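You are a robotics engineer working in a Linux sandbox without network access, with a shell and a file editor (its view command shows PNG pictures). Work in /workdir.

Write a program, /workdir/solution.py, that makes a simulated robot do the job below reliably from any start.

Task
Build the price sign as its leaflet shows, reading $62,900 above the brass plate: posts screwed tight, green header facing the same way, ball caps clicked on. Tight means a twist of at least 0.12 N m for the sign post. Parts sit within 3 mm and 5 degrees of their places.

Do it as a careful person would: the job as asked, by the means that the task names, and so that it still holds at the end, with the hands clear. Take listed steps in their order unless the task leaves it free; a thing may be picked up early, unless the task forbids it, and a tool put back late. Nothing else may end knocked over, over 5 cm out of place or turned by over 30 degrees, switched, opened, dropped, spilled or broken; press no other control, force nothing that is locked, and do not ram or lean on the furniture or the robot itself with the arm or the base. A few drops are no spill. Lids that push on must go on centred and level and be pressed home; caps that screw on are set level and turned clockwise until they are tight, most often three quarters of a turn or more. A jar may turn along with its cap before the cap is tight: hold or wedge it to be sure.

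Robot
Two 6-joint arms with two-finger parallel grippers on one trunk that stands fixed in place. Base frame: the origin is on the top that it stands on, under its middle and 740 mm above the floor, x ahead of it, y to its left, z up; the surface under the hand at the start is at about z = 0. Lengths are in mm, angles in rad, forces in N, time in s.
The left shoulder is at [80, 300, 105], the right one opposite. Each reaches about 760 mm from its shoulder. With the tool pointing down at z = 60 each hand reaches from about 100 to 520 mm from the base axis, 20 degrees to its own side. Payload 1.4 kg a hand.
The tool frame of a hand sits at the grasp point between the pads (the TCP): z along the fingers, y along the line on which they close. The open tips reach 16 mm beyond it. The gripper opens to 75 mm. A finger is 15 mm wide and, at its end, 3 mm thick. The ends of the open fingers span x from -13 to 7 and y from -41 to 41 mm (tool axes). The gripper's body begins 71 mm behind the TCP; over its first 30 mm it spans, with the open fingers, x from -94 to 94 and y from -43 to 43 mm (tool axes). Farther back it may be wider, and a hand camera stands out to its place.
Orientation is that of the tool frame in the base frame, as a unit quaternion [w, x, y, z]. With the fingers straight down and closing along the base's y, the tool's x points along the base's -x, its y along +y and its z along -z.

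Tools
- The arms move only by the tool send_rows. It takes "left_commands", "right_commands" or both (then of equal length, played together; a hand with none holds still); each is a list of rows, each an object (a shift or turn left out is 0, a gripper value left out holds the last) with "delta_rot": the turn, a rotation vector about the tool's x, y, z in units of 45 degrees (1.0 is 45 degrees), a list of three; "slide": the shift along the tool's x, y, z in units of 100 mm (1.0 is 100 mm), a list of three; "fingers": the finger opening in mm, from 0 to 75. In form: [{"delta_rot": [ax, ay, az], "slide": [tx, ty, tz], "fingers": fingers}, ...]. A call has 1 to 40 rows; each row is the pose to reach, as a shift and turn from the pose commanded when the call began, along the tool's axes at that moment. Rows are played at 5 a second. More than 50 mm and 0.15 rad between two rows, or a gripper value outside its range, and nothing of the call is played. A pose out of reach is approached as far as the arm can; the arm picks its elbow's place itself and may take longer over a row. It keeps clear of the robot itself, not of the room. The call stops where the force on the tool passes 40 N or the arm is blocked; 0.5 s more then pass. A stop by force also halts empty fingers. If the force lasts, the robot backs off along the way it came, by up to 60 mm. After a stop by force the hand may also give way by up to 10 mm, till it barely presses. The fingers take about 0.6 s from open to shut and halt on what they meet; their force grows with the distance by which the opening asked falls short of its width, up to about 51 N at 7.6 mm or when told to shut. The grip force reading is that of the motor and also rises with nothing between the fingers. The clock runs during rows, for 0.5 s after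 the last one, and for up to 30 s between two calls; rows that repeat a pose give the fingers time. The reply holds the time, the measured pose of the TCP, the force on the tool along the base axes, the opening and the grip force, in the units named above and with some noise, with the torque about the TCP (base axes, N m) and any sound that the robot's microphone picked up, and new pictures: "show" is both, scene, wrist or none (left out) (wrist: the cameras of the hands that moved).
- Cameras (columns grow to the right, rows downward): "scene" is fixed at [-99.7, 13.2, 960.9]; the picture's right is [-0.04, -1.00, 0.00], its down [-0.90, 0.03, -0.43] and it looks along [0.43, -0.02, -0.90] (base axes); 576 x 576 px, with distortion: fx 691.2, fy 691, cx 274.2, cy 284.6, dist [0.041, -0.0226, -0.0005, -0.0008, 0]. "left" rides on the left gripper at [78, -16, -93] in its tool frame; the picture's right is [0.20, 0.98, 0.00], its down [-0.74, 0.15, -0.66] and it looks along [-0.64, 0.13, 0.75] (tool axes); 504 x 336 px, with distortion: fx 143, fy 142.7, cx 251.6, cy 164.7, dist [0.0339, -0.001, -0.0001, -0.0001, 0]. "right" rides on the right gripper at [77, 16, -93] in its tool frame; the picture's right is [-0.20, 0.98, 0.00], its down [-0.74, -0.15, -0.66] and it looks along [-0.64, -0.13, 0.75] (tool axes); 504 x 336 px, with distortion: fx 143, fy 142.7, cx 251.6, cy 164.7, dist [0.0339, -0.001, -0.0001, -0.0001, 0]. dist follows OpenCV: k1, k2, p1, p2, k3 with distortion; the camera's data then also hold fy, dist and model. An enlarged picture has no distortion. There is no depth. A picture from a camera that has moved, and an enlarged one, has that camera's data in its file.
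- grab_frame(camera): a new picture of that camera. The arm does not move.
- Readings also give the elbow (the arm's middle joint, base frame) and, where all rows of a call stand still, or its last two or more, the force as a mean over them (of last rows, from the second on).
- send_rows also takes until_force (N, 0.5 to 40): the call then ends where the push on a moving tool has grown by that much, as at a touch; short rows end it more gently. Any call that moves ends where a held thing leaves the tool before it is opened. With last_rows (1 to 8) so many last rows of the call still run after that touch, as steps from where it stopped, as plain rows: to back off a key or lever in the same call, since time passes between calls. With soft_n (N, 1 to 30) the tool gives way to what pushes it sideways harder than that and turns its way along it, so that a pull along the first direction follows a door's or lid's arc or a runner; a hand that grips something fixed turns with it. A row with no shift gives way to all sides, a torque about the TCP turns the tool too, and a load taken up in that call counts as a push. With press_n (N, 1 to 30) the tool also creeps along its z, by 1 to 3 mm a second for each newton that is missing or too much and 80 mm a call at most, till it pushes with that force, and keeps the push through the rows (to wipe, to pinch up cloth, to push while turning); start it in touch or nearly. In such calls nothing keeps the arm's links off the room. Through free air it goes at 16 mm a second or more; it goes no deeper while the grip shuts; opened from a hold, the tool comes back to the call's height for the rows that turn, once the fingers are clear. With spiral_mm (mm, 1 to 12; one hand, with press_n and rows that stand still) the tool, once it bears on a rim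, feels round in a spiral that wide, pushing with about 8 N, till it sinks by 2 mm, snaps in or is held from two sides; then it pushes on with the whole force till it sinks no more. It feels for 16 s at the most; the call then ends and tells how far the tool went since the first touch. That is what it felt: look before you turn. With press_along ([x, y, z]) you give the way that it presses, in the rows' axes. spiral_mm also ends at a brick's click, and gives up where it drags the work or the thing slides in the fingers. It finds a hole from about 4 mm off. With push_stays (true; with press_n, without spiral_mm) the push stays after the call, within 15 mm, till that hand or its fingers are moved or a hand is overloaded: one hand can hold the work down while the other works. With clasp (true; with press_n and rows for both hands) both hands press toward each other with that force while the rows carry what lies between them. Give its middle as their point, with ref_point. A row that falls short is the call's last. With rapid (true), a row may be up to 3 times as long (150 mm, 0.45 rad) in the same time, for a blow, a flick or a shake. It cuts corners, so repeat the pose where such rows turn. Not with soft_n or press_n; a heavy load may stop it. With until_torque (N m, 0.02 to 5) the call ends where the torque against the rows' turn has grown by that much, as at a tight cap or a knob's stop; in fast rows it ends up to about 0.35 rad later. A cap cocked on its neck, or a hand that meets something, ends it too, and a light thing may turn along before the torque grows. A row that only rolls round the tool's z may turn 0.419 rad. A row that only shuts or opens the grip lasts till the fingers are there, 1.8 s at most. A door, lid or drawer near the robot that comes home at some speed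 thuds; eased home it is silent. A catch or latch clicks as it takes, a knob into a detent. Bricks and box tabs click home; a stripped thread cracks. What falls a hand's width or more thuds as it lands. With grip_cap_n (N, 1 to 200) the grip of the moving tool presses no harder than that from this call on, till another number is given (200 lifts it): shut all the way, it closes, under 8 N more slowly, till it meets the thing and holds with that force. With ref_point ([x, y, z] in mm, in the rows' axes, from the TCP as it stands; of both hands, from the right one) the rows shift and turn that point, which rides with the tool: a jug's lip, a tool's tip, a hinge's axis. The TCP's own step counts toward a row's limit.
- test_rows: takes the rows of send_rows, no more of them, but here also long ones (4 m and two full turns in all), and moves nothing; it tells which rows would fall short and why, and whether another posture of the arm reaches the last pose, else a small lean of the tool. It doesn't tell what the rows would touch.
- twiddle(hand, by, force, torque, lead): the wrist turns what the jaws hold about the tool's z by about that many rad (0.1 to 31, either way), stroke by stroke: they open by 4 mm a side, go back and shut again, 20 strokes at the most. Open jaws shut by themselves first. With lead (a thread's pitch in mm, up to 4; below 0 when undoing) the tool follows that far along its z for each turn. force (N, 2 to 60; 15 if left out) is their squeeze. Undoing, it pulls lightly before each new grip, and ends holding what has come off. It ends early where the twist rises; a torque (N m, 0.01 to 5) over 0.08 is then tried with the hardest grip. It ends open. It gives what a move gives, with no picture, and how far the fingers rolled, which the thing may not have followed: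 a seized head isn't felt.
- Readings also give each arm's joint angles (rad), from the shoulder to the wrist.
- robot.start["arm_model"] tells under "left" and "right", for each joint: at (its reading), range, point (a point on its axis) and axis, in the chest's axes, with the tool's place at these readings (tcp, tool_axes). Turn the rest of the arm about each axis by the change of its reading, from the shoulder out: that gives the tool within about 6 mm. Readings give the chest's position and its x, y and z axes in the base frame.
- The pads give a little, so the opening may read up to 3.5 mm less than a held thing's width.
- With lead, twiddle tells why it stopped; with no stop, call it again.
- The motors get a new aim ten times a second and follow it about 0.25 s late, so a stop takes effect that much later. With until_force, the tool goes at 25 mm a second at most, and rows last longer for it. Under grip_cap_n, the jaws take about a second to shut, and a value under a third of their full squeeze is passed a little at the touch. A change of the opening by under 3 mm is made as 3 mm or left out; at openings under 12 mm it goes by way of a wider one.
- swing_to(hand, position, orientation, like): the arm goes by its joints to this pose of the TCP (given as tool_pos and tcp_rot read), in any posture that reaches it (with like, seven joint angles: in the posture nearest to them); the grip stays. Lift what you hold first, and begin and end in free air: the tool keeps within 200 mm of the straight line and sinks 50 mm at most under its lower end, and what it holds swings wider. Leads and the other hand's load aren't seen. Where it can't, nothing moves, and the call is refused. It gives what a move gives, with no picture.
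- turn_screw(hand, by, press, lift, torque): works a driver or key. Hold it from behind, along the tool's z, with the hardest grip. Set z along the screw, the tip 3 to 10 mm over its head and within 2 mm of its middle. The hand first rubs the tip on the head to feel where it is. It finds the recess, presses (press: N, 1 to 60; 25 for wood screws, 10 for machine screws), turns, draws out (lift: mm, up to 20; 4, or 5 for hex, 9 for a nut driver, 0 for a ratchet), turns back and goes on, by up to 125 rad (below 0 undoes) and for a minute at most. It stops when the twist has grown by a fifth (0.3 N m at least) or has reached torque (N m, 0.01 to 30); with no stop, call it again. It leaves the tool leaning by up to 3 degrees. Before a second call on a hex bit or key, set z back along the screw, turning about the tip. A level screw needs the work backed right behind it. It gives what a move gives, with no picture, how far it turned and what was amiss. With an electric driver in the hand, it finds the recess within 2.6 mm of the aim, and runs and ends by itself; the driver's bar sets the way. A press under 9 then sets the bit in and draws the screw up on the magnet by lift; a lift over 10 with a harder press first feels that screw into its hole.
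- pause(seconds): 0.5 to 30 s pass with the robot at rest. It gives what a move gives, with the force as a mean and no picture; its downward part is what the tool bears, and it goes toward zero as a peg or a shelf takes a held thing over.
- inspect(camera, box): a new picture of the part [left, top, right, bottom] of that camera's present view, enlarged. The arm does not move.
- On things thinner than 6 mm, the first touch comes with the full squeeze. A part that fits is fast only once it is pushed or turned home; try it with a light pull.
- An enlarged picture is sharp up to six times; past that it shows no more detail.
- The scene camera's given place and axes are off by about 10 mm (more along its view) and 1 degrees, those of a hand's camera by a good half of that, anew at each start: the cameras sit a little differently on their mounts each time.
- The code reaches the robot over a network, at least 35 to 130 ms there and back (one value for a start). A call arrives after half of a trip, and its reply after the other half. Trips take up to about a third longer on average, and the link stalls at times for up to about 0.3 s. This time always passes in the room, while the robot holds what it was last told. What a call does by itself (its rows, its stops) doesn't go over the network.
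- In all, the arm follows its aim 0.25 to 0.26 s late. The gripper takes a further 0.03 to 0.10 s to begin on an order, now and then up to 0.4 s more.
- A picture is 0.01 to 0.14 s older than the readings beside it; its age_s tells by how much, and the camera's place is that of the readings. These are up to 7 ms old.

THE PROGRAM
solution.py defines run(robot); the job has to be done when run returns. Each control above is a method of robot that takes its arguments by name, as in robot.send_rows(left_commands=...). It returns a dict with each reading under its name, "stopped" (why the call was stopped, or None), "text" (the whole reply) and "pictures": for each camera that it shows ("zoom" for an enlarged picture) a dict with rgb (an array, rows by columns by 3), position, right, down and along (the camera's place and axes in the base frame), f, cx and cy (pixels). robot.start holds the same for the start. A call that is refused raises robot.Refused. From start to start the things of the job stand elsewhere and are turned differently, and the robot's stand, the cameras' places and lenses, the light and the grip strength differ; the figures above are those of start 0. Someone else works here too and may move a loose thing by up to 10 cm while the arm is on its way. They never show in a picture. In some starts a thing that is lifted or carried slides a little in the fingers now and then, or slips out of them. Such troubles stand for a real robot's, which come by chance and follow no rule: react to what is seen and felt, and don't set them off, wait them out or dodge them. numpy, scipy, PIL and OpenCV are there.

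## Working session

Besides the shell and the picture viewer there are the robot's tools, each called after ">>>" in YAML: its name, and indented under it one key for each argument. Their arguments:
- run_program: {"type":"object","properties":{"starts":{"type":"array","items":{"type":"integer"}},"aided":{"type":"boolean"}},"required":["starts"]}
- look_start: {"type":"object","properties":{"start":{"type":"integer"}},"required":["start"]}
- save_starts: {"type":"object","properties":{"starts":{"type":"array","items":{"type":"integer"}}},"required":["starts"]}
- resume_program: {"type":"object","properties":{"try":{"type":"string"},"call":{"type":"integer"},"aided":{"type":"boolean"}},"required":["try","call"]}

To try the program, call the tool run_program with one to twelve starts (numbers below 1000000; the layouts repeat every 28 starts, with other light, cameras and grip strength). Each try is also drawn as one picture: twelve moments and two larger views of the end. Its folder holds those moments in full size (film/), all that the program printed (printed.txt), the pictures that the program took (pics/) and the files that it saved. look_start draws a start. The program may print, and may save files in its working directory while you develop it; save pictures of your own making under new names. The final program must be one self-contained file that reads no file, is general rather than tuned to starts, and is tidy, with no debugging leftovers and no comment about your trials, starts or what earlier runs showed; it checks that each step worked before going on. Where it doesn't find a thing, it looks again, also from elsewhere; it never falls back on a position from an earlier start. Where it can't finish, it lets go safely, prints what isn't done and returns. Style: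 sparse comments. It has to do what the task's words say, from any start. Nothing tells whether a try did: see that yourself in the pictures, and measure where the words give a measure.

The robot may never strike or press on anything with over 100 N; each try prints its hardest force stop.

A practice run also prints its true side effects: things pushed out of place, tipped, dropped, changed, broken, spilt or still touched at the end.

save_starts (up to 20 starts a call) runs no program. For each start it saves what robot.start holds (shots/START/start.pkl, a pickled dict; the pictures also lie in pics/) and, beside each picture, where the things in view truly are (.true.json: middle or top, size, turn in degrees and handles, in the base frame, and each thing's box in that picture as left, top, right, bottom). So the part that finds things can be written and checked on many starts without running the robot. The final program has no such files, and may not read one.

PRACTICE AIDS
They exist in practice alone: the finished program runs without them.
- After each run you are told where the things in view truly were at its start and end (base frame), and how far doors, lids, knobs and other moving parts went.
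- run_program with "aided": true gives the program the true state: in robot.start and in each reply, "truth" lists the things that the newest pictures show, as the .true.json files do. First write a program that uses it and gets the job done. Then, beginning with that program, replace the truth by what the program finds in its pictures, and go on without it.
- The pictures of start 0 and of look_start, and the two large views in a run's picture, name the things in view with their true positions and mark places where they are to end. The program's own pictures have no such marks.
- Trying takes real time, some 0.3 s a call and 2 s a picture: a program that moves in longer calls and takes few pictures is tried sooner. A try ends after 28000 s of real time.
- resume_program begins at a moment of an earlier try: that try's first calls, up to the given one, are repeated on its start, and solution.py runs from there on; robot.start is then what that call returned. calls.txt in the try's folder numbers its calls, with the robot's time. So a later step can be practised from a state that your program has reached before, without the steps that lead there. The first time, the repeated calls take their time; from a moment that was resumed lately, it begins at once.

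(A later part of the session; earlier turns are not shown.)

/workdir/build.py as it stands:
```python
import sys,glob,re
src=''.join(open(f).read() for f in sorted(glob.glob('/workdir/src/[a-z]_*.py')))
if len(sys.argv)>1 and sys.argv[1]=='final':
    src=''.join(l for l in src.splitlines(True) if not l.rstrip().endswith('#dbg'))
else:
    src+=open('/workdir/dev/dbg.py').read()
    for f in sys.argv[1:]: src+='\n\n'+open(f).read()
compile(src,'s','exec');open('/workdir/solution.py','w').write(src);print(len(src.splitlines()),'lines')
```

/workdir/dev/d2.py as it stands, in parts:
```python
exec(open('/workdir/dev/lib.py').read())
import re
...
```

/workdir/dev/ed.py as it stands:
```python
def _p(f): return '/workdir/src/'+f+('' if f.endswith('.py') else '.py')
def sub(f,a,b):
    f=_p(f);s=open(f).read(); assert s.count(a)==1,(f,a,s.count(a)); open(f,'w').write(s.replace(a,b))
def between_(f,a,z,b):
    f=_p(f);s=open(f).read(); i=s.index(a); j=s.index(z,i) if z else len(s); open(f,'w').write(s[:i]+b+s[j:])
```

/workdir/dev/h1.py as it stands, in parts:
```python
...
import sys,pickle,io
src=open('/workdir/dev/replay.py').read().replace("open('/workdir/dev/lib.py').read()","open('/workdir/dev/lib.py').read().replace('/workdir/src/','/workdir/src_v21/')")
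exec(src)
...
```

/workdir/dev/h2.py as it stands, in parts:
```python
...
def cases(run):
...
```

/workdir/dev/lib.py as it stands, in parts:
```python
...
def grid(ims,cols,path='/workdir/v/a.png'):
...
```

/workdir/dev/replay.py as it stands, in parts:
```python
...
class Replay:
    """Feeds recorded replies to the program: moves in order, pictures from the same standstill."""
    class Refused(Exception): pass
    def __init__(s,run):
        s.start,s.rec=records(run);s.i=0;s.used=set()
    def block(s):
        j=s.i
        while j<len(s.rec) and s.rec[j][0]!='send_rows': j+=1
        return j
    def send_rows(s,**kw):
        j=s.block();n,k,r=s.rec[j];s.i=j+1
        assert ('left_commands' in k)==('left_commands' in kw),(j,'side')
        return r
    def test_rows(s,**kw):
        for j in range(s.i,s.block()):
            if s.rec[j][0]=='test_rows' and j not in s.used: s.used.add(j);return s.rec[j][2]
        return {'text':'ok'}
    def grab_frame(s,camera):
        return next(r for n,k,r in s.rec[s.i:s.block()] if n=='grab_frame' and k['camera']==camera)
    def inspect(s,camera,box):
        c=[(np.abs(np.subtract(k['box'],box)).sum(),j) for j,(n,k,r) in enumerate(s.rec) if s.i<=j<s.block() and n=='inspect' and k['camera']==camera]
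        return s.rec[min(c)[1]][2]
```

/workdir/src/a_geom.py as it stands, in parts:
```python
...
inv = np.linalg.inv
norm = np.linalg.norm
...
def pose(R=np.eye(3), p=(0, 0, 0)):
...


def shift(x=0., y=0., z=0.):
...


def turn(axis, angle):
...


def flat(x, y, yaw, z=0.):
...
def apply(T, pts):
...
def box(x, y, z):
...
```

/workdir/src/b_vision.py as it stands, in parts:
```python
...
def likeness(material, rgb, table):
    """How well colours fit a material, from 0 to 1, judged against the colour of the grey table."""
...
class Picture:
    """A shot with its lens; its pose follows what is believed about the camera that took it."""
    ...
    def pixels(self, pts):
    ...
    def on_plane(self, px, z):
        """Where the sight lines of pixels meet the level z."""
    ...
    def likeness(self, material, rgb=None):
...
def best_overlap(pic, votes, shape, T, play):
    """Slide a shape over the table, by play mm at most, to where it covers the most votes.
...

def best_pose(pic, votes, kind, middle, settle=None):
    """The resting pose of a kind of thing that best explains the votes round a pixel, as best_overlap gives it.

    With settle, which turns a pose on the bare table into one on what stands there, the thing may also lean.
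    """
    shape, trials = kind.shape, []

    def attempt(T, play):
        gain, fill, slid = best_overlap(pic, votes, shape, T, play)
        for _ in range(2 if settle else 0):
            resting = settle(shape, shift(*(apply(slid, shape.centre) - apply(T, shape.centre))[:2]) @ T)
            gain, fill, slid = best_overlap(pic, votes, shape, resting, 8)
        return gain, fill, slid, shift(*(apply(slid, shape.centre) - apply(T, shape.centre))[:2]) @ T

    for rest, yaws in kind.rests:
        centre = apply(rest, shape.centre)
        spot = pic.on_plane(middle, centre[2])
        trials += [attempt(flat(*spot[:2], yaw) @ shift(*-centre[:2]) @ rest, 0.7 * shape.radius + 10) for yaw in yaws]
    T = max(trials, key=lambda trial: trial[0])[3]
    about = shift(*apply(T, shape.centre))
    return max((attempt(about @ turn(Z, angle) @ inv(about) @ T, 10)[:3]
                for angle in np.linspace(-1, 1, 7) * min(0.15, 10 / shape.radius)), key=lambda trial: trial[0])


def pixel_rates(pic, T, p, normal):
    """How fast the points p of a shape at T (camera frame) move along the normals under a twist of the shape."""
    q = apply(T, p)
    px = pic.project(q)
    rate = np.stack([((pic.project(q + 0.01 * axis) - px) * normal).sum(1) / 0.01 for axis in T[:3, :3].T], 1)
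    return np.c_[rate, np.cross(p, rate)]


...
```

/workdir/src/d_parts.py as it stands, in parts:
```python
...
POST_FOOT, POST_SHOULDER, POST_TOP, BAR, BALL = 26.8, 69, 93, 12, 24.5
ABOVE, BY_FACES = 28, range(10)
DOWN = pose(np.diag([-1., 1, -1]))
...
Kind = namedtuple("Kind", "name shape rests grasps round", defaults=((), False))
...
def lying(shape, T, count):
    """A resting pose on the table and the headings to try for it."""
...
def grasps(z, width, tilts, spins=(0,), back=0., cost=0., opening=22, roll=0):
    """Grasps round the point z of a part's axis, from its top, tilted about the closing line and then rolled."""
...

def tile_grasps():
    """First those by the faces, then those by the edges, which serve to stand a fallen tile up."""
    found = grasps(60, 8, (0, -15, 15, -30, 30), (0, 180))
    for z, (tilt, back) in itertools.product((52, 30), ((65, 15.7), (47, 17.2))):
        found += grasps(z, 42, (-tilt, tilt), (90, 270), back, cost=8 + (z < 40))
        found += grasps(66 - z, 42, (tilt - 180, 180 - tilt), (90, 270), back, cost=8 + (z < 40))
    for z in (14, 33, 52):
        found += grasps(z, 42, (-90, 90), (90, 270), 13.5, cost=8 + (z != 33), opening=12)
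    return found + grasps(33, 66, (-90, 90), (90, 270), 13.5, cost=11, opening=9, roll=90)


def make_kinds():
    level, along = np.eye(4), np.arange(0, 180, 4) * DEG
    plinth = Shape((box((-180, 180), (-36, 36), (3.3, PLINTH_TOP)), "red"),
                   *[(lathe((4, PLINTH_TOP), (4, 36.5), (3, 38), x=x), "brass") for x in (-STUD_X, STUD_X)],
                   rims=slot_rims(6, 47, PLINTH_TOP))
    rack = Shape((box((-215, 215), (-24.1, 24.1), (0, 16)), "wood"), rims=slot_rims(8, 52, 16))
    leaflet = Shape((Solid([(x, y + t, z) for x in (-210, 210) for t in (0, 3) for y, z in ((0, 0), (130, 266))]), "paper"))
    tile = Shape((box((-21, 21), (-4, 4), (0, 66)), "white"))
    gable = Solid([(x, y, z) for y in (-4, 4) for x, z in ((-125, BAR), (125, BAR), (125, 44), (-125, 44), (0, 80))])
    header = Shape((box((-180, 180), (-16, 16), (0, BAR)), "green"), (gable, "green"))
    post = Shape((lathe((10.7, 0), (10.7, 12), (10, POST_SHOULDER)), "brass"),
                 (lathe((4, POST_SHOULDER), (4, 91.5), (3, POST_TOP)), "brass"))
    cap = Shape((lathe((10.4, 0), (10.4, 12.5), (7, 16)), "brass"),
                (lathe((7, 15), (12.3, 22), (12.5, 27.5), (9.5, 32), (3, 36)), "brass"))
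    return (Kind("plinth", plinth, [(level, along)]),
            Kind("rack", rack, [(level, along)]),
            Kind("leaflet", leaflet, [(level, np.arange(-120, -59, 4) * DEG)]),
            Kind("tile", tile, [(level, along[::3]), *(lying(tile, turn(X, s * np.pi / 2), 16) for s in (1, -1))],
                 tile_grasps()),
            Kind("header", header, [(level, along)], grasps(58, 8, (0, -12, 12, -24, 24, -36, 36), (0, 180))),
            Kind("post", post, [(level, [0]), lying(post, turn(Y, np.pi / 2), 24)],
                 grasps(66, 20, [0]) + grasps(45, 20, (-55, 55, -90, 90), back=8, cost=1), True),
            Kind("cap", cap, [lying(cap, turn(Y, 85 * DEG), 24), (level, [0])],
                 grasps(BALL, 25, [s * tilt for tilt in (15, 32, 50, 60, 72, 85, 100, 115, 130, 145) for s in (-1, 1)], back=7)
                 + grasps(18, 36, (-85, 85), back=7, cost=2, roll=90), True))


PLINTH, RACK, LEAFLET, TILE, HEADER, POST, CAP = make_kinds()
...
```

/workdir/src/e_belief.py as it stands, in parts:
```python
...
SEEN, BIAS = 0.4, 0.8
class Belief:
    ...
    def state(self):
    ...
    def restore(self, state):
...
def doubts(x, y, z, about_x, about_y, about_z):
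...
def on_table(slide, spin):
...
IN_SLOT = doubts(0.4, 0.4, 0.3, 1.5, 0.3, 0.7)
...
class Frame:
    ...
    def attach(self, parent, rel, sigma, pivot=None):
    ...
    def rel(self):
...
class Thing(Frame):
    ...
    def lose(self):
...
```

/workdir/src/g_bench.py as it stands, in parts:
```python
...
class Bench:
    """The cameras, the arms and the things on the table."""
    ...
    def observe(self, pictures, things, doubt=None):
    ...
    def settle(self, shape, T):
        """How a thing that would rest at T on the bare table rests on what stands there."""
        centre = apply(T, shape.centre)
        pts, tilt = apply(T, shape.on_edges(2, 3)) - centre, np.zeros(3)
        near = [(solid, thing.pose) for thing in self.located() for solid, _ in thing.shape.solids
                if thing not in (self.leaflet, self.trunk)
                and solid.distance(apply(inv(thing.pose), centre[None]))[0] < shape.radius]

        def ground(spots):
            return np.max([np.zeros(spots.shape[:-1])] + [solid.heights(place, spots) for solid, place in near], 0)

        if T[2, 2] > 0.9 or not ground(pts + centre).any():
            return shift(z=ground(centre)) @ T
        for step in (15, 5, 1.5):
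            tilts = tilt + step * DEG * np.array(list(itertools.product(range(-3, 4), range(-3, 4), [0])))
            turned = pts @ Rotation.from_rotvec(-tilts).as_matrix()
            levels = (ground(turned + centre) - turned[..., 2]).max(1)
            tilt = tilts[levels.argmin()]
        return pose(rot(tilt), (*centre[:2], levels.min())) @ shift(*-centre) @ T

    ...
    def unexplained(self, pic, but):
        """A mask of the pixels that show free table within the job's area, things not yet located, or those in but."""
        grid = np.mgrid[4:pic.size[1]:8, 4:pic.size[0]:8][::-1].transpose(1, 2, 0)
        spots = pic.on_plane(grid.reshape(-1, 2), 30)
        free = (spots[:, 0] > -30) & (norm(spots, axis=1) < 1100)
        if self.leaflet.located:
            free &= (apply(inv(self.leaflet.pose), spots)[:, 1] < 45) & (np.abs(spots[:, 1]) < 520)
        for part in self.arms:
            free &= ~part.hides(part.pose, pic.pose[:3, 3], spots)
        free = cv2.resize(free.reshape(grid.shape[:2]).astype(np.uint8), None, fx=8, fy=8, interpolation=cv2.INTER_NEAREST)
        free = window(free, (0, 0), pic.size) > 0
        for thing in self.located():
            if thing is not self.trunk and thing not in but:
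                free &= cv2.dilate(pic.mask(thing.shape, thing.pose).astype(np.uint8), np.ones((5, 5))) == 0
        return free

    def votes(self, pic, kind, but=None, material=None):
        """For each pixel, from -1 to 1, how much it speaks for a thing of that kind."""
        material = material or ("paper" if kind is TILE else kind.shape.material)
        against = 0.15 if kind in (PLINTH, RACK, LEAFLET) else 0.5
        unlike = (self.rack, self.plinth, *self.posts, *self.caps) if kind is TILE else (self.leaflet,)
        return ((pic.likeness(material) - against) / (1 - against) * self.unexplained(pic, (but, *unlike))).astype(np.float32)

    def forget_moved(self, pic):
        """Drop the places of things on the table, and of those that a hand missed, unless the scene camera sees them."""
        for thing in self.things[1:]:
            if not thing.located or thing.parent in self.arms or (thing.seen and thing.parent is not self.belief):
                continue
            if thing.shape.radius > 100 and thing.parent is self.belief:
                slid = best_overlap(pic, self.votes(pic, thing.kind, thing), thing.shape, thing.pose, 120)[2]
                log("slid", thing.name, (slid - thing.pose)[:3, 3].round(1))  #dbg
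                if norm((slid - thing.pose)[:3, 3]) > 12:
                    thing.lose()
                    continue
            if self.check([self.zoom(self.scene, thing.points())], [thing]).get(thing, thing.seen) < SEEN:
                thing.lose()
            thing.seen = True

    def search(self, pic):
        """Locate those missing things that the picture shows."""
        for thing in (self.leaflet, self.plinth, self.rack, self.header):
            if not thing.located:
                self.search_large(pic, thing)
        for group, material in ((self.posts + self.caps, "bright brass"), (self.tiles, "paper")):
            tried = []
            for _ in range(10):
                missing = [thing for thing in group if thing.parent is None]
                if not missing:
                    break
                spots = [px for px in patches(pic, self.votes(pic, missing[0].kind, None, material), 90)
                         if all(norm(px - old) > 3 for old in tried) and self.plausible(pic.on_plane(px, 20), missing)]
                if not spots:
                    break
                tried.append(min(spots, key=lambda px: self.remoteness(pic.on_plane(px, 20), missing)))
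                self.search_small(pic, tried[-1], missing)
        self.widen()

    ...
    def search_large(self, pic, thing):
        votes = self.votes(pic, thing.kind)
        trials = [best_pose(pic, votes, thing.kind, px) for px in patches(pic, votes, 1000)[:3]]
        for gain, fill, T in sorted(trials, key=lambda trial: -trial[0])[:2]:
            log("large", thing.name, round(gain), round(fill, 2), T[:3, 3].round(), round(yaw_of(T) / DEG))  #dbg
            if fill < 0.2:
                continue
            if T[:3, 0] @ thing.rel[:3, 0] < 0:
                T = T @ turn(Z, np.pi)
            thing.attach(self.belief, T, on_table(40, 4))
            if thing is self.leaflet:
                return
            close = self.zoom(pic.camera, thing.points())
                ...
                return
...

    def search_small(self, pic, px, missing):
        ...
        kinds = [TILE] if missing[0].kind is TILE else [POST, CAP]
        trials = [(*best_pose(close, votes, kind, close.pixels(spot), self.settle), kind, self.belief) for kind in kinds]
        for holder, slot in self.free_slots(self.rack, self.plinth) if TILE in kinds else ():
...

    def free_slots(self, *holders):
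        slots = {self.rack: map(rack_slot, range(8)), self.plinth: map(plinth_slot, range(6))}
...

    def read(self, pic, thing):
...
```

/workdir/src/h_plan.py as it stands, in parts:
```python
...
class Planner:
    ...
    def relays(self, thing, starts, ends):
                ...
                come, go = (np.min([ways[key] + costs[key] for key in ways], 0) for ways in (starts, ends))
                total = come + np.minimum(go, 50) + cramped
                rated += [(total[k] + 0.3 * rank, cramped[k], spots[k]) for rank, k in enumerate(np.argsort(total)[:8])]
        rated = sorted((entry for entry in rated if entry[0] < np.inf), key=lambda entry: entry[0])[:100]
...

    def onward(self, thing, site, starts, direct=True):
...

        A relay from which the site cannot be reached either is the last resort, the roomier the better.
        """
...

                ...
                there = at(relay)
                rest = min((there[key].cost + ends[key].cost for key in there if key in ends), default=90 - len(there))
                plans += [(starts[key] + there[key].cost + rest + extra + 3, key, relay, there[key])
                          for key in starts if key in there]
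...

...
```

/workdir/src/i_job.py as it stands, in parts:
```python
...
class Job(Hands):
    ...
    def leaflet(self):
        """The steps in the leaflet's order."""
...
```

View /workdir/v/a.png

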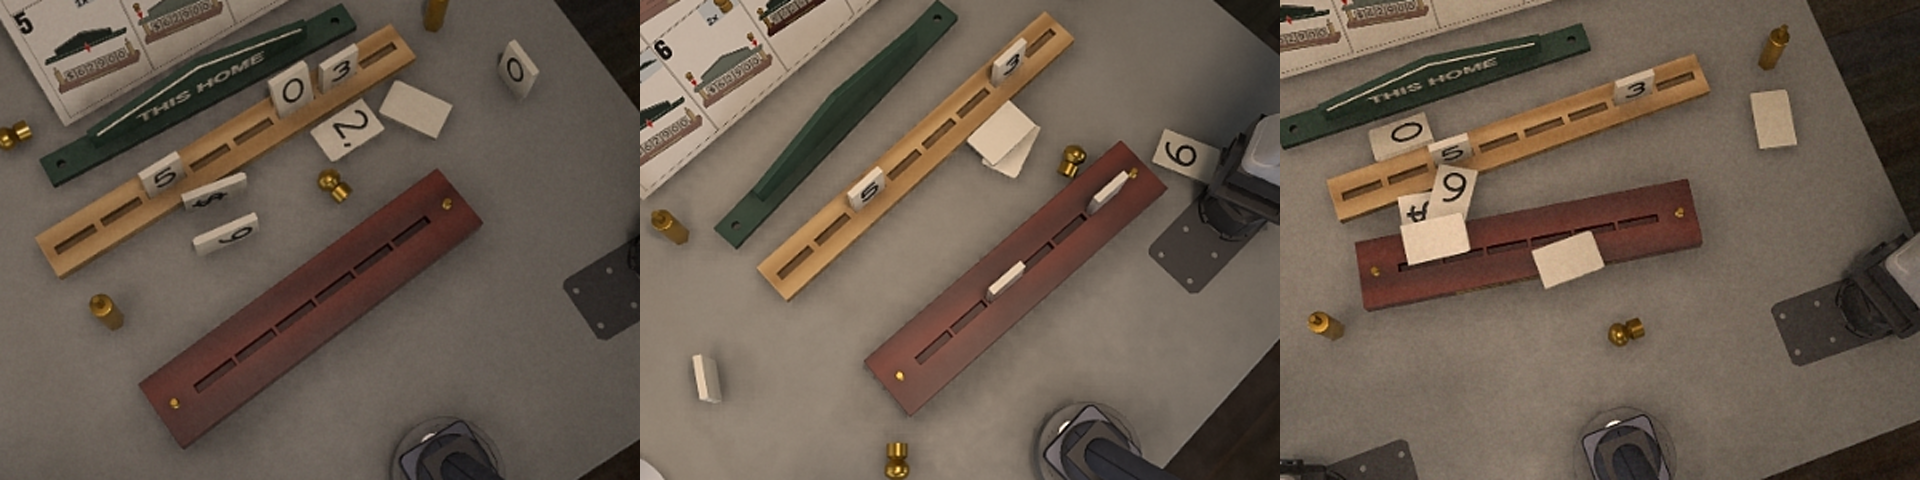

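```bash
cd /workdir && cp -r src src_v23 && cat > dev/d3.py <<'EOF'
# replay a drop probe; save the state and the pictures at the searches that follow each drop
import sys,pickle,traceback
run,ver=sys.argv[1:3]
exec(open('/workdir/dev/replay.py').read().replace("open('/workdir/dev/lib.py').read()","open('/workdir/dev/lib.py').read().replace('/workdir/src/','/workdir/%s/')"%ver))
R=Replay(run+'/');Recorder=lambda r:r;cases=[];budget=[0]
name=run;exec(open('/workdir/dev/d1.py').read())
old=Bench.search;lose=Thing.lose
def lose2(t):
    if t.parent is not None and hasattr(t.parent,'chain'): budget[0]=3
    lose(t)
Thing.lose=lose2
def search(b,pic):
    if budget[0]>0 and (budget[0]==3 or pic.camera.arm):
        budget[0]-=1
        par=lambda t:None if t.parent is None else 'w' if t.parent is b.belief else t.parent.name
        blk=[r for n,k,r in R.rec[R.i-1:R.block()] if isinstance(r,dict) and r.get('pictures')]
        cases.append(dict(call=R.i,first=budget[0]==2,state=b.belief.state(),sides=b.sides,
            frames=[(par(t),t.pivot,t.rest,t.sign,t.former_sign,t.former_place) for t in b.things],
            arms=[(a.read,a.read_q,a.load,a.gap,a.angles) for a in b.arms],cam=pic.camera.name,
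            wide=[r for r in blk if pic.camera.name in r['pictures']][-1],
            zooms=[r['pictures']['zoom'] for n,k,r in R.rec[R.i:R.block()] if n=='inspect' and k['camera']==pic.camera.name]))
        pickle.dump((R.start,cases),open(f'/workdir/v/drops_{name}.pkl','wb'))
    return old(b,pic)
Bench.search=search
try: run(R)
except (Exception,StopIteration) as e: print('end',repr(e)[:80])
print(name,R.i,len(R.rec),len(cases))
EOF
(timeout 2400 python3 dev/d3.py 023_start85 src_v23 > v/o1.txt 2>&1 &); (timeout 2400 sh -c "python3 dev/d3.py 023_start108 src_v23; python3 dev/d3.py 023_start86 src_v23" > v/o2.txt 2>&1 &) ; python3 dev/d2.py 023_start86 | grep -vE "small tile [-0-9]+ 0\.[0-2]|small tile.*\[ ?5[0-9][0-9]\." | cut -c1-80 | awk '!/PUT tile left \[300. 180/' | head -60;  python3 dev/d2.py 023_start85 | grep -E "STEP|TRUE"
```

```text
     49 PICK cap None right 10 [ 220.2 -230.9 10.4]
     62 PUT cap right [120. -60. 10.4]
t86 STEP tile 1
     85 PICK tile $ left 1 [357.3 17.3 5. ]
     99 PUT tile left [254.5 137.8 12.5]
     101 TROUBLE the left arm was stopped: forced drop
   TRUE 101 dollar tile [301.0, 114.0, 21.0] yaw 141.0 tilt 90
     103 TROUBLE no way was found to bring the tile to its place
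t86 STEP tile 2
     157 PICK tile 6 right 6 [ 362.7 -189.7 5. ]
     171 PUT tile right [248.6 92.1 12.5]
     173 TROUBLE the right arm was stopped: forced drop
   TRUE 173 six tile [233.0, -14.0, 47.0] yaw -178.0 tilt 90
     201 small tile -11 -0.01 [379. -93. 56.] [-0.77 -0.38 0.51] True
     214 TROUBLE the part was not found
     238 small tile 3995 0.58 [302. 117. 0.] [0. 0. 1.] True
     261 TROUBLE the tile could not be read
t86 STEP tile 3
     368 PICK tile 2 right 6 [359.2 -33.7 5.1]
     382 PUT tile right [242.4 45.6 12.5]
   TRUE 384 two tile [259.0, 90.0, 47.0] yaw 10.0 tilt 90
     411 small tile 0 0 [-26. 0. 5.] [0. 0. 1.] False
     425 small tile 1824 0.4 [235. -10. 26.] [0. 0. 1.] True
t86 STEP tile 4
     680 small tile 1828 0.5 [235. -10. 26.] [0. 0. 1.] True
     732 PICK tile 9 left 0 [355.3 122.5 5.1]
     746 PUT tile left [236. -0.9 12.5]
t86 STEP tile 5
     757 PICK tile 0 right 5 [360.4 -85.7 5. ]
     771 PUT tile right [229.6 -47.5 12.5]
   TRUE 773 nine tile [311.0, 81.0, 28.0] yaw -119.0 tilt 101
   TRUE 773 dollar tile [310.0, 105.0, 14.0] yaw -10.0 tilt 84
   TRUE 773 two tile [254.0, 101.0, 47.0] yaw -15.0 tilt 90
   TRUE 773 zero tile [269.0, 23.0, 31.0] yaw 105.0 tilt 90
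   TRUE 773 six tile [207.0, -14.0, 31.0] yaw -179.0 tilt 90
     775 small tile 19044 0.54 [308. 77. 12.] [0.14 0.99 0.03] True
     775 small tile 34036 0.92 [207. 23. 30.] [ 0.05 -1. 0. ] True
     775 small tile 8704 0.31 [307. 76. 15.] [-0.42 -0.89 0.17] True
     775 small tile 31370 0.88 [238. 20. 30.] [0.97 0.24 0. ] True
     801 small tile 2553 0.66 [309. 97. 56.] [-0.2 -0.6 -0.78] True
     825 PICK tile None left 19 [302. 36.4 26.8]
     838 PUT tile left [120. 90. 0.]
     843 TROUBLE the left hand was stopped: stopped in row 3 (left hand): the fo
     846 small tile 17164 0.47 [314. 88. 30.] [-0.92 0.38 0. ] True
     846 small tile 17661 0.48 [252. 123. 30.] [ 0.86 -0.52 0. ] True
     846 small tile 25065 0.68 [278. 147. 30.] [-0.15 -0.99 0. ] True
     865 PUT tile left [120. 90. 0.]
     914 PICK tile 0 left 24 [121.9 90.5 66. ]
     927 PUT tile left [ 180. -210. 4.]
     951 PICK tile 0 right 47 [ 184.9 -220.3 4. ]
     964 PUT tile right [120. 120. 4.]
     985 PICK tile 0 right 47 [120.2 119.4 4. ]
     997 PUT tile right [120. 120. 4.]
     1018 PICK tile 0 right 47 [120.7 118.9 4. ]
     1030 PUT tile right [120. 120. 4.]
     1051 PICK tile 0 right 47 [120.1 119.5 4. ]
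     1063 PUT tile right [120. 120. 4.]
     1084 PICK tile 0 right 47 [120.7 119.2 4. ]
     1096 PUT tile right [120. 120. 4.]
     1117 PICK tile 0 right 47 [121. 119.2 4. ]
t85 STEP tile 1
   TRUE 79 dollar tile [342.0, 48.0, 21.0] yaw 144.0 tilt 90
t85 STEP tile 2
   TRUE 300 six tile [344.0, -151.0, 33.0] yaw -66.0 tilt 0
t85 STEP tile 3
   TRUE 578 two tile [338.0, -104.0, 5.0] yaw -176.0 tilt 90
   TRUE 578 zero tile [391.0, -69.0, 38.0] yaw -87.0 tilt 14
   TRUE 578 six tile [322.0, -177.0, 5.0] yaw -58.0 tilt 90
t85 STEP tile 4
   TRUE 766 nine tile [298.0, 61.0, 21.0] yaw -12.0 tilt 90
t85 STEP tile 5
   TRUE 1104 zero tile [336.0, 158.0, 15.0] yaw -82.0 tilt 109
t85 STEP tile 6
```

```bash
cd /workdir && cat > /tmp/e3.py <<'EOF'
exec(open('/workdir/dev/ed.py').read())
between_('d_parts','def tile_grasps','def make_kinds','''def tile_grasps():
    """By the faces from the head; by the faces from a side or the foot; by the edges. The last two serve to right a tile."""
    found = grasps(60, 8, (0, -15, 15, -30, 30), (0, 180))
    for z, tilt, back in ((43, 45, 18), (33, 90, 14), (23, 135, 18)):
        found += grasps(z, 8, (-tilt, tilt), (0, 180), back, cost=5)
    for z, (tilt, back) in itertools.product((52, 30), ((65, 15.7), (47, 17.2))):
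        found += grasps(z, 42, (-tilt, tilt), (90, 270), back, cost=8 + (z < 40))
    for z in (14, 33, 52):
        found += grasps(z, 42, (-90, 90), (90, 270), 13.5, cost=8 + (z != 33), opening=12)
    return found + grasps(33, 66, (-90, 90), (90, 270), 13.5, cost=11, opening=9, roll=90)


''')
sub('d_parts','''            Kind("tile", tile, [(level, along[::3]), *(lying(tile, turn(X, s * np.pi / 2), 16) for s in (1, -1))],
                 tile_grasps()),
''','''            Kind("tile", tile, [(level, along[::3]), *fallen], tile_grasps()),
''')
sub('d_parts','''    return (Kind("plinth"''','''    fallen = [(lying(tile, turn(axis, s * np.pi / 2), 1)[0], along[::3]) for s in (1, -1) for axis in (X, Y)]
    return (Kind("plinth"''')
sub('d_parts','ABOVE, BY_FACES = 28, range(10)','ABOVE, FROM_THE_HEAD = 28, range(10)')
sub('i_job','BY_FACES','FROM_THE_HEAD')
between_('b_vision','def best_pose(','def pixel_rates','''def best_pose(pic, votes, shape, rest, middle, settle=None):
    """The pose of a shape in one way of resting that best explains the votes round a pixel, as best_overlap gives it.

    With settle, which turns a pose on the bare table into one on what stands there, the shape may also lean.
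    """
    def attempt(T, play):
        gain, fill, slid = best_overlap(pic, votes, shape, T, play)
        for _ in range(2 if settle else 0):
            gain, fill, slid = best_overlap(pic, votes, shape, settle(shape, below(slid, T)), 8)
        return gain, fill, slid, below(slid, T)

    def below(slid, T):
        return shift(*(apply(slid, shape.centre) - apply(T, shape.centre))[:2]) @ T

    stance, yaws = rest
    centre = apply(stance, shape.centre)
    spot = pic.on_plane(middle, centre[2])
    T = max((attempt(flat(*spot[:2], yaw) @ shift(*-centre[:2]) @ stance, 0.7 * shape.radius + 10) for yaw in yaws),
            key=lambda trial: trial[0])[3]
    about = shift(*apply(T, shape.centre))
    return max((attempt(about @ turn(Z, angle) @ inv(about) @ T, 10)[:3]
                for angle in np.linspace(-1, 1, 7) * min(0.15, 10 / shape.radius)), key=lambda trial: trial[0])


''')
sub('g_bench','best_pose(pic, votes, thing.kind, px)','best_pose(pic, votes, thing.shape, thing.kind.rests[0], px)')
sub('g_bench','if T[2, 2] > 0.9 or not ground','if centre[2] > 15 or not ground')
sub('g_bench','''        spots = pic.on_plane(grid.reshape(-1, 2), 30)
        free = (spots[:, 0] > -30) & (norm(spots, axis=1) < 1100)
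        if self.leaflet.located:
            free &= (apply(inv(self.leaflet.pose), spots)[:, 1] < 45) & (np.abs(spots[:, 1]) < 520)
''','''        level, depth = (30, 45) if self.leaflet in but else (0, -12)
        spots = pic.on_plane(grid.reshape(-1, 2), level)
        free = (spots[:, 0] > -30) & (norm(spots, axis=1) < 1100)
        if self.leaflet.located:
            x, y, _ = apply(inv(self.leaflet.pose), spots).T
            free &= (y < np.where(np.abs(x) < 260, depth, 45)) & (np.abs(spots[:, 1]) < 520)
''')
between_('g_bench','    def votes(','    def forget_moved','''    def votes(self, pic, kind, but=None, material=None):
        """For each pixel, from -1 to 1, how much it speaks for a thing of that kind."""
        if kind is TILE:
            votes = 1.15 * pic.likeness("paper") + 0.85 * pic.likeness("white") - 1
            return (votes * self.unexplained(pic, (but, self.rack, self.plinth, *self.posts, *self.caps))).astype(np.float32)
        against = 0.15 if kind in (PLINTH, RACK, LEAFLET) else 0.5
        votes = (pic.likeness(material or kind.shape.material) - against) / (1 - against)
        return (votes * self.unexplained(pic, (but, self.leaflet))).astype(np.float32)

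''')
sub('g_bench','''for group, material in ((self.posts + self.caps, "bright brass"), (self.tiles, "paper")):''','for group in (self.posts + self.caps, self.tiles):')
sub('g_bench','self.votes(pic, missing[0].kind, None, material), 90)','self.votes(pic, missing[0].kind, None, "bright brass"), 90)')
between_('g_bench','        trials = [(*best_pose(close','    def free_slots','''        trials = [(*best_pose(close, votes, kind.shape, rest, close.pixels(spot), self.settle), kind, self.belief)
                  for kind in kinds for rest in kind.rests[:3]]
        for holder, slot in self.free_slots(self.rack, self.plinth) if TILE in kinds else ():
            trials.append((*best_overlap(close, votes, TILE.shape, holder.pose @ slot, 2)[:2], slot, TILE, holder))
        best, before, fits = max(trial[0] for trial in trials), self.belief.state(), []
        for gain, fill, T, kind, holder in trials:
            thing = next((thing for thing in missing if thing.kind is kind), None)
            if thing and gain > best * (0.3 if kind is TILE else 0.999) and fill > (0 if kind is TILE else 0.4):
                leaning = 0.03 < np.abs(T[2, :3]).max() < 0.99
                doubt = on_table(40, 8) + doubts(0, 0, 1, 3, 3, 0) * leaning if holder is self.belief else IN_SLOT
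                placing = holder, T, doubt, apply(T, thing.shape.centre)
                thing.attach(*placing)
                share = self.observe([close], [thing], doubts(1, 1, 1, 3, 3, 3)).get(thing, 0)
                log("small", kind.name, round(gain), round(fill, 2), round(share, 2), apply(thing.pose, thing.shape.centre).round(), T[2, :3].round(2), holder is self.belief)  #dbg
                fits += [(share + 0.3 * gain / best, thing, placing, self.belief.state())] * int(share > SEEN)
                thing.parent = None
                self.belief.restore(before)
        if fits:
            _, thing, placing, state = max(fits, key=lambda fit: fit[0])
            thing.attach(*placing)
            self.belief.restore(state)
            self.read(close, thing)

''')
sub('h_plan','''                rest = min((there[key].cost + ends[key].cost for key in there if key in ends), default=90 - len(there))
''','''                detour = 90 - len(there) / 2 + 30 * (relay.rel[2, 2] < 0.9)
                rest = min((there[key].cost + ends[key].cost for key in there if key in ends), default=detour)
''')
sub('h_plan','''A relay from which the site cannot be reached either is the last resort, the roomier the better.''','''A relay from which the site cannot be reached either is the last resort: an upright and roomy one if may be.''')
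sub('h_plan','''                total = come + np.minimum(go, 50) + cramped
''','''                total = come + np.minimum(go, 50 + 30 * (rest[2, 2] < 0.9)) + cramped
''')
EOF
python3 /tmp/e3.py; python3 build.py; cat v/o1.txt v/o2.txt; ls -la v/drops*
cat > dev/d4.py <<'EOF'
exec(open('/workdir/dev/lib.py').read())
class Stub:
    def __init__(s,start): s.start=start
    def test_rows(s,**k): return {'text':'ok'}
    def inspect(s,camera,box):
        w=s.case['wide']['pictures'][camera];box=np.array(box,float);mid=(box[:2]+box[2:])/2
        P=Picture(w,s.cams[camera]);ray=P.on_plane(mid,20);best=None
        for z in s.case['zooms']:
            Q=Picture(z,s.cams[camera]);px=Q.pixels(ray);d=norm((px-Q.size/2)/Q.size)
            if d<.22 and (best is None or d<best[0]) and Q.f[0]>1.8*P.f[0]*(2 if camera=='scene' else .6): best=d,z
        if best: return {'pictures':{'zoom':best[1]}}
        k=P.size[0]/(box[2]-box[0]);M=np.array([[k,0,-box[0]*k+(k-1)/2],[0,k,-box[1]*k+(k-1)/2]]);z=dict(w);s.made=True
        z['rgb']=cv2.warpAffine(w['rgb'],M,tuple(int(v) for v in P.size),flags=cv2.INTER_CUBIC)
        z['f']=w['f']*k;z['fy']=w.get('fy',w['f'])*k;z['cx']=(w['cx']-box[0])*k;z['cy']=(w['cy']-box[1])*k
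        return {'pictures':{'zoom':z}}
def cases(run):
    start,C=pickle.load(open(f'/workdir/v/drops_{run}.pkl','rb'));R=Stub(start);J=Job(R);b=J.bench
    par={'w':b.belief,None:None,'plinth':b.plinth,'rack':b.rack,'left':b.arms[0],'right':b.arms[1]}
    R.cams={'scene':b.scene,'left':b.arms[0].camera,'right':b.arms[1].camera}
    for c in C:
        b.belief.restore(c['state']);b.sides=c['sides'];R.case=c;R.made=False
        for t,(p,pv,rest,*o) in zip(b.things,c['frames']):
            t.parent,t.pivot,t.rest=par[p],pv,rest;t.sign,t.former_sign,t.former_place=o
            if t.kind is TILE and p=='w' and t.pose[0,3]>500: t.parent=None
        for a,v in zip(b.arms,c['arms']):
            a.read,a.read_q,a.load,a.gap,a.angles=v;a.cache=None;a.held=None;a.aim=a.read
            for s,f in a.fingers.items(): f.attach(a,shift(y=s*a.gap/2),0)
        yield J,c,Picture(c['wide']['pictures'][c['cam']],R.cams[c['cam']])
if __name__=='__main__':
  ims=[]
  for run in sys.argv[1:]:
    for J,c,pic in cases(run):
        b=J.bench;miss=[t for t in b.things if t.parent is None];tr=c['wide'].get('truth') or []
        odd=[t for t in tr if 'tile' in t['name'] and (t['tilt']>8 or abs(t['centre'][2]-41)>5) and not any(x.located and norm(apply(x.pose,x.shape.centre)-t['centre'])<9 for x in b.tiles)]
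        print(run[-3:],c['call'],c['cam'],'miss',len(miss),'TRUE',[(t['centre'],t['tilt']) for t in odd])
        log=lambda *a:print('     ',*a) if a[0]=='small' else None
        t0=time.time();b.search(pic)
        for t in miss:
            if t.located:
                cen=apply(t.pose,t.shape.centre);d=min([norm(cen-o['centre']) for o in odd],default=99);print('   FOUND',cen.round(),'off',round(d,1),t.sign,'made'*b.robot.made,round(time.time()-t0))
EOF
```

```text
2272 lines
Traceback (most recent call last):
  File "/workdir/dev/d3.py", line 5, in <module>
    R=Replay(run+'/');Recorder=lambda r:r;cases=[];budget=[0]
             ~~~^~~~
TypeError: unsupported operand type(s) for +: 'function' and 'str'
Traceback (most recent call last):
  File "/workdir/dev/d3.py", line 5, in <module>
    R=Replay(run+'/');Recorder=lambda r:r;cases=[];budget=[0]
             ~~~^~~~
TypeError: unsupported operand type(s) for +: 'function' and 'str'
Traceback (most recent call last):
  File "/workdir/dev/d3.py", line 5, in <module>
    R=Replay(run+'/');Recorder=lambda r:r;cases=[];budget=[0]
             ~~~^~~~
TypeError: unsupported operand type(s) for +: 'function' and 'str'ls: cannot access 'v/drops*': No such file or directory
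```

```bash
cd /workdir && sed -i "s/^run,ver=sys.argv\[1:3\]/name,ver=sys.argv[1:3]/; s/R=Replay(run+'\/')/R=Replay(name+'\/')/; s/^name=run;//" dev/d3.py && export OMP_NUM_THREADS=1 OPENBLAS_NUM_THREADS=1; (timeout 1500 python3 dev/d3.py 023_start85 src_v23 > v/o1.txt 2>&1 &); timeout 570 sh -c "python3 dev/d3.py 023_start108 src_v23; python3 dev/d3.py 023_start86 src_v23" > v/o2.txt 2>&1 ; tail -3 v/o1.txt v/o2.txt | cut -c1-150; ls -la v/drops*
```

```text
-rw-r--r-- 1 agent agent 136265594 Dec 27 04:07 v/drops_023_start108.pkl
-rw-r--r-- 1 agent agent  64055886 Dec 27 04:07 v/drops_023_start85.pkl
-rw-r--r-- 1 agent agent  59030027 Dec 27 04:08 v/drops_023_start86.pkltail: option used in invalid context -- 3
```

```bash
cd /workdir; tail -n 2 v/o1.txt v/o2.txt | cut -c1-150; export OMP_NUM_THREADS=1 OPENBLAS_NUM_THREADS=1; (timeout 560 python3 dev/d4.py 023_start108 > v/f0.txt 2>&1 &); timeout 560 python3 dev/d4.py 023_start85 023_start86 > v/f1.txt 2>&1; cat v/f0.txt v/f1.txt | sed -E 's/ +/ /g' | cut -c1-150 | head -110
```

```text
==> v/o1.txt <==

==> v/o2.txt <==
tile 1 FAILED
023_start86 229 2179 4
108 68 scene miss 1 TRUE [([245.0, -120.0, 5.0], 90)]
 small tile 13862 1.0 0.21 [ 234. -121. 33.] [0. 0. 1.] True
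 small tile 31998 0.93 0.76 [ 239. -121. 4.] [0. 1. 0.] True
 small tile 15514 0.99 0.18 [ 236. -116. 21.] [-1. 0. 0.] True
 FOUND [ 239. -121. 4.] off 5.8 None 2
108 568 scene miss 1 TRUE [([133.0, -310.0, 5.0], 90)]
 small tile 722 0.06 0.13 [ 145. -294. 33.] [0. 0. 1.] True
 small tile 438 0.04 0.27 [ 151. -306. 21.] [-1. 0. 0.] True
 small tile 2197 0.12 0.22 [ 501. -248. 33.] [0. 0. 1.] True
 small tile 3226 0.11 0.64 [ 521. -244. 4.] [0. 1. 0.] True
 small tile 3274 0.18 0.32 [ 504. -242. 21.] [-1. 0. 0.] True
 FOUND [ 521. -244. 4.] off 393.3 None made 5
108 638 scene miss 2 TRUE [([302.0, -173.0, 21.0], 90), ([133.0, -310.0, 5.0], 90)]
 small tile 4361 0.39 0.48 [ 288. -162. 33.] [0. 0. 1.] True
 small tile 5710 0.48 0.7 [ 293. -173. 21.] [-1. 0. 0.] True
 small tile 5958 0.34 0.18 [ 136. -289. 33.] [0. 0. 1.] True
 small tile 4613 0.14 0.21 [ 146. -312. 4.] [0. 1. 0.] True
 small tile 4636 0.3 0.11 [ 147. -300. 21.] [-1. 0. 0.] True
 small tile 2279 0.13 0.22 [ 501. -250. 33.] [0. 0. 1.] True
 small tile 3305 0.11 0.65 [ 521. -244. 4.] [0. 1. 0.] True
 small tile 3344 0.19 0.33 [ 504. -242. 21.] [-1. 0. 0.] True
 FOUND [ 293. -173. 21.] off 9.2 None 5
 FOUND [ 521. -244. 4.] off 230.5 None 5
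108 716 scene miss 3 TRUE [([252.0, 38.0, 5.0], 90), ([302.0, -173.0, 21.0], 90), ([133.0, -310.0, 5.0], 90)]
 small tile 9971 0.88 0.2 [243. 22. 33.] [0. 0. 1.] True
 small tile 27874 0.76 0.54 [242. 37. 4.] [0. 1. 0.] True
 small tile 9681 0.72 0.2 [251. 29. 21.] [-1. 0. 0.] True
 small tile 4360 0.4 0.46 [ 288. -162. 33.] [0. 0. 1.] True
 small tile 5707 0.48 0.7 [ 293. -173. 21.] [-1. 0. 0.] True
 small tile 627 0.05 0.16 [ 145. -294. 33.] [0. 0. 1.] True
 small tile 406 0.04 0.27 [ 151. -307. 21.] [-1. 0. 0.] True
 small tile 2288 0.12 0.24 [ 500. -248. 33.] [0. 0. 1.] True
 small tile 3347 0.11 0.66 [ 521. -244. 4.] [0. 1. 0.] True
 small tile 3388 0.19 0.33 [ 504. -242. 21.] [-1. 0. 0.] True
 FOUND [242. 37. 4.] off 10.3 9 made 5
 FOUND [ 293. -173. 21.] off 9.3 None made 5
 FOUND [ 521. -244. 4.] off 230.4 None made 5
108 891 scene miss 3 TRUE [([339.0, 90.0, 21.0], 90), ([302.0, -173.0, 21.0], 90), ([133.0, -310.0, 5.0], 90)]
 small tile 4136 0.37 0.46 [ 288. -162. 33.] [0. 0. 1.] True
 small tile 5483 0.46 0.69 [ 293. -173. 21.] [-1. 0. 0.] True
 small tile 607 0.05 0.22 [ 145. -294. 33.] [0. 0. 1.] True
 small tile 356 0.03 0.25 [ 151. -306. 21.] [-1. 0. 0.] True
 small tile 14377 1.0 0.24 [330. 86. 49.] [0. 0. 1.] True
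 small tile 36726 0.97 0.93 [328. 91. 20.] [0. 1. 0.] True
 small tile 16234 1.0 0.18 [323. 91. 37.] [-1. 0. 0.] True
 small tile 2283 0.13 0.23 [ 501. -250. 33.] [0. 0. 1.] True
 small tile 3310 0.11 0.65 [ 521. -244. 4.] [0. 1. 0.] True
 small tile 3350 0.19 0.34 [ 504. -242. 21.] [-1. 0. 0.] True
 FOUND [ 293. -173. 21.] off 9.2 None made 9
 FOUND [328. 91. 20.] off 11.2 None made 9
 FOUND [ 521. -244. 4.] off 230.4 None made 9
108 1007 scene miss 4 TRUE [([314.0, 215.0, 33.0], 0), ([277.0, -183.0, 5.0], 90), ([293.0, -183.0, 14.0], 90), ([133.0, -310.0, 5.0], 90)]
 small cap 8459 0.92 0.92 [ 208. -217. 12.] [-1. 0. 0.09] True
 small tile 15484 1.0 0.12 [ 276. -172. 33.] [0. 0. 1.] True
 small tile 31898 0.98 0.88 [ 287. -187. 4.] [0. 1. 0.] True
 small tile 16747 0.98 0.19 [ 276. -181. 21.] [-1. 0. 0.] True
 small tile 9454 0.8 0.42 [ 250. -168. 33.] [0. 0. 1.] True
 small tile 12217 0.37 0.41 [ 268. -184. 11.] [0.18 0.98 0.1 ] True
 small tile 9266 0.74 0.43 [ 254. -176. 21.] [-1. 0. 0.] True
 small tile 974 0.08 0.17 [ 145. -294. 33.] [0. 0. 1.] True
 small tile 645 0.05 0.29 [ 151. -306. 21.] [-1. 0. 0.] True
 small tile 2327 0.13 0.23 [ 501. -250. 33.] [0. 0. 1.] True
 small tile 3382 0.12 0.64 [ 521. -244. 4.] [0. 1. 0.] True
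 small tile 3423 0.19 0.34 [ 504. -242. 21.] [-1. 0. 0.] True
 FOUND [ 208. -217. 12.] off 77.4 None made 10
 FOUND [ 287. -187. 4.] off 10.5 None made 10
 FOUND [ 268. -184. 11.] off 10.7 None made 10
 FOUND [ 521. -244. 4.] off 235.8 None made 10
t85 81 scene miss 1 TRUE [([342.0, 48.0, 21.0], 90)]
 small tile 6232 0.34 0.43 [335. 39. 33.] [0. 0. 1.] True
 small tile 8793 0.22 0.0 [290. 65. 4.] [0. 1. 0.] True
 small tile 10305 0.51 0.98 [345. 47. 21.] [-1. 0. 0.] True
 FOUND [345. 47. 21.] off 2.8 $ 2
t85 93 right miss 1 TRUE [([342.0, 48.0, 21.0], 90), ([382.0, 8.0, 8.0], 0)]
 small tile 798 0.05 0.04 [276. 12. 33.] [0. 0. 1.] True
 small tile 798 0.04 0.13 [286. 28. 4.] [0. 1. 0.] True
 small tile 1344 0.08 0.29 [327. 48. 21.] [-1. 0. 0.] True
 small tile 1297 0.15 0.46 [354. 49. 33.] [0. 0. 1.] True
 small tile 877 0.05 0.38 [343. 70. 15.] [-0.39 0.92 0.09] True
 small tile 1313 0.2 0.66 [355. 54. 21.] [-1. 0. 0.] True
 FOUND [355. 54. 21.] off 14.7 None made 2
t85 96 right miss 1 TRUE [([342.0, 48.0, 21.0], 90), ([382.0, 8.0, 8.0], 0)]
 small tile 1196 0.12 0.52 [354. 60. 49.] [0. 0. 1.] True
 small tile 761 0.05 0.44 [362. 90. 37.] [0.9 0.43 0. ] True
 small tile 1201 0.14 0.34 [358. 66. 37.] [-1. 0. 0.] True
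 FOUND [354. 60. 49.] off 32.8 None 1
t85 302 scene miss 2 TRUE [([342.0, 48.0, 21.0], 90), ([344.0, -151.0, 33.0], 0)]
 small tile 3975 0.3 0.78 [ 348. -152. 33.] [0. 0. 1.] True
 small tile 3404 0.23 0.47 [ 351. -148. 21.] [-1. 0. 0.] True
 small tile 6194 0.34 0.43 [335. 39. 33.] [0. 0. 1.] True
 small tile 8832 0.22 0.0 [290. 64. 4.] [0. 1. 0.] True
 small tile 10301 0.51 0.97 [345. 48. 21.] [-1. 0. 0.] True
 FOUND [ 348. -152. 33.] off 4.2 None 4
 FOUND [345. 48. 21.] off 3.0 $ 4
t85 314 right miss 2 TRUE [([342.0, 48.0, 21.0], 90), ([344.0, -151.0, 33.0], 0), ([382.0, 8.0, 8.0], 0)]
 small tile 1864 0.22 0.99 [ 348. -151. 33.] [0. 0. 1.] True
 small tile 1736 0.17 0.49 [ 350. -139. 21.] [-1. 0. 0.] True
 FOUND [ 348. -151. 33.] off 3.7 6 1
t85 318 right miss 2 TRUE [([342.0, 48.0, 21.0], 90), ([344.0, -151.0, 33.0], 0), ([382.0, 8.0, 8.0], 0)]
 small tile 187 0.04 0.28 [ 416. -150. 33.] [0. 0. 1.] True
 small tile 216 0.14 0.48 [ 398. -137. 20.] [-0.69 0.73 -0.05] True
 small tile 231 0.04 0.23 [ 396. -139. 37.] [-1. 0. 0.] True
 small tile 785 0.06 0.43 [358. 61. 49.] [0. 0. 1.] True
 small tile 788 0.07 0.37 [359. 69. 37.] [-1. 0. 0.] True
 FOUND [ 398. -137. 20.] off 57.7 None 3
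 FOUND [358. 61. 49.] off 34.8 None 3
t85 581 scene miss 3 TRUE [([342.0, 48.0, 21.0], 90), ([338.0, -104.0, 5.0], 90), ([322.0, -177.0, 5.0], 90)]
 small tile 13643 0.71 0.25 [332. -89. 33.] [0. 0. 1.] True
 small tile 25667 0.7 0.77 [ 341. -106. 4.] [0. 1. 0.] True
 small tile 14649 0.68 0.12 [ 334. -149. 21.] [-1. 0. 0.] True
```

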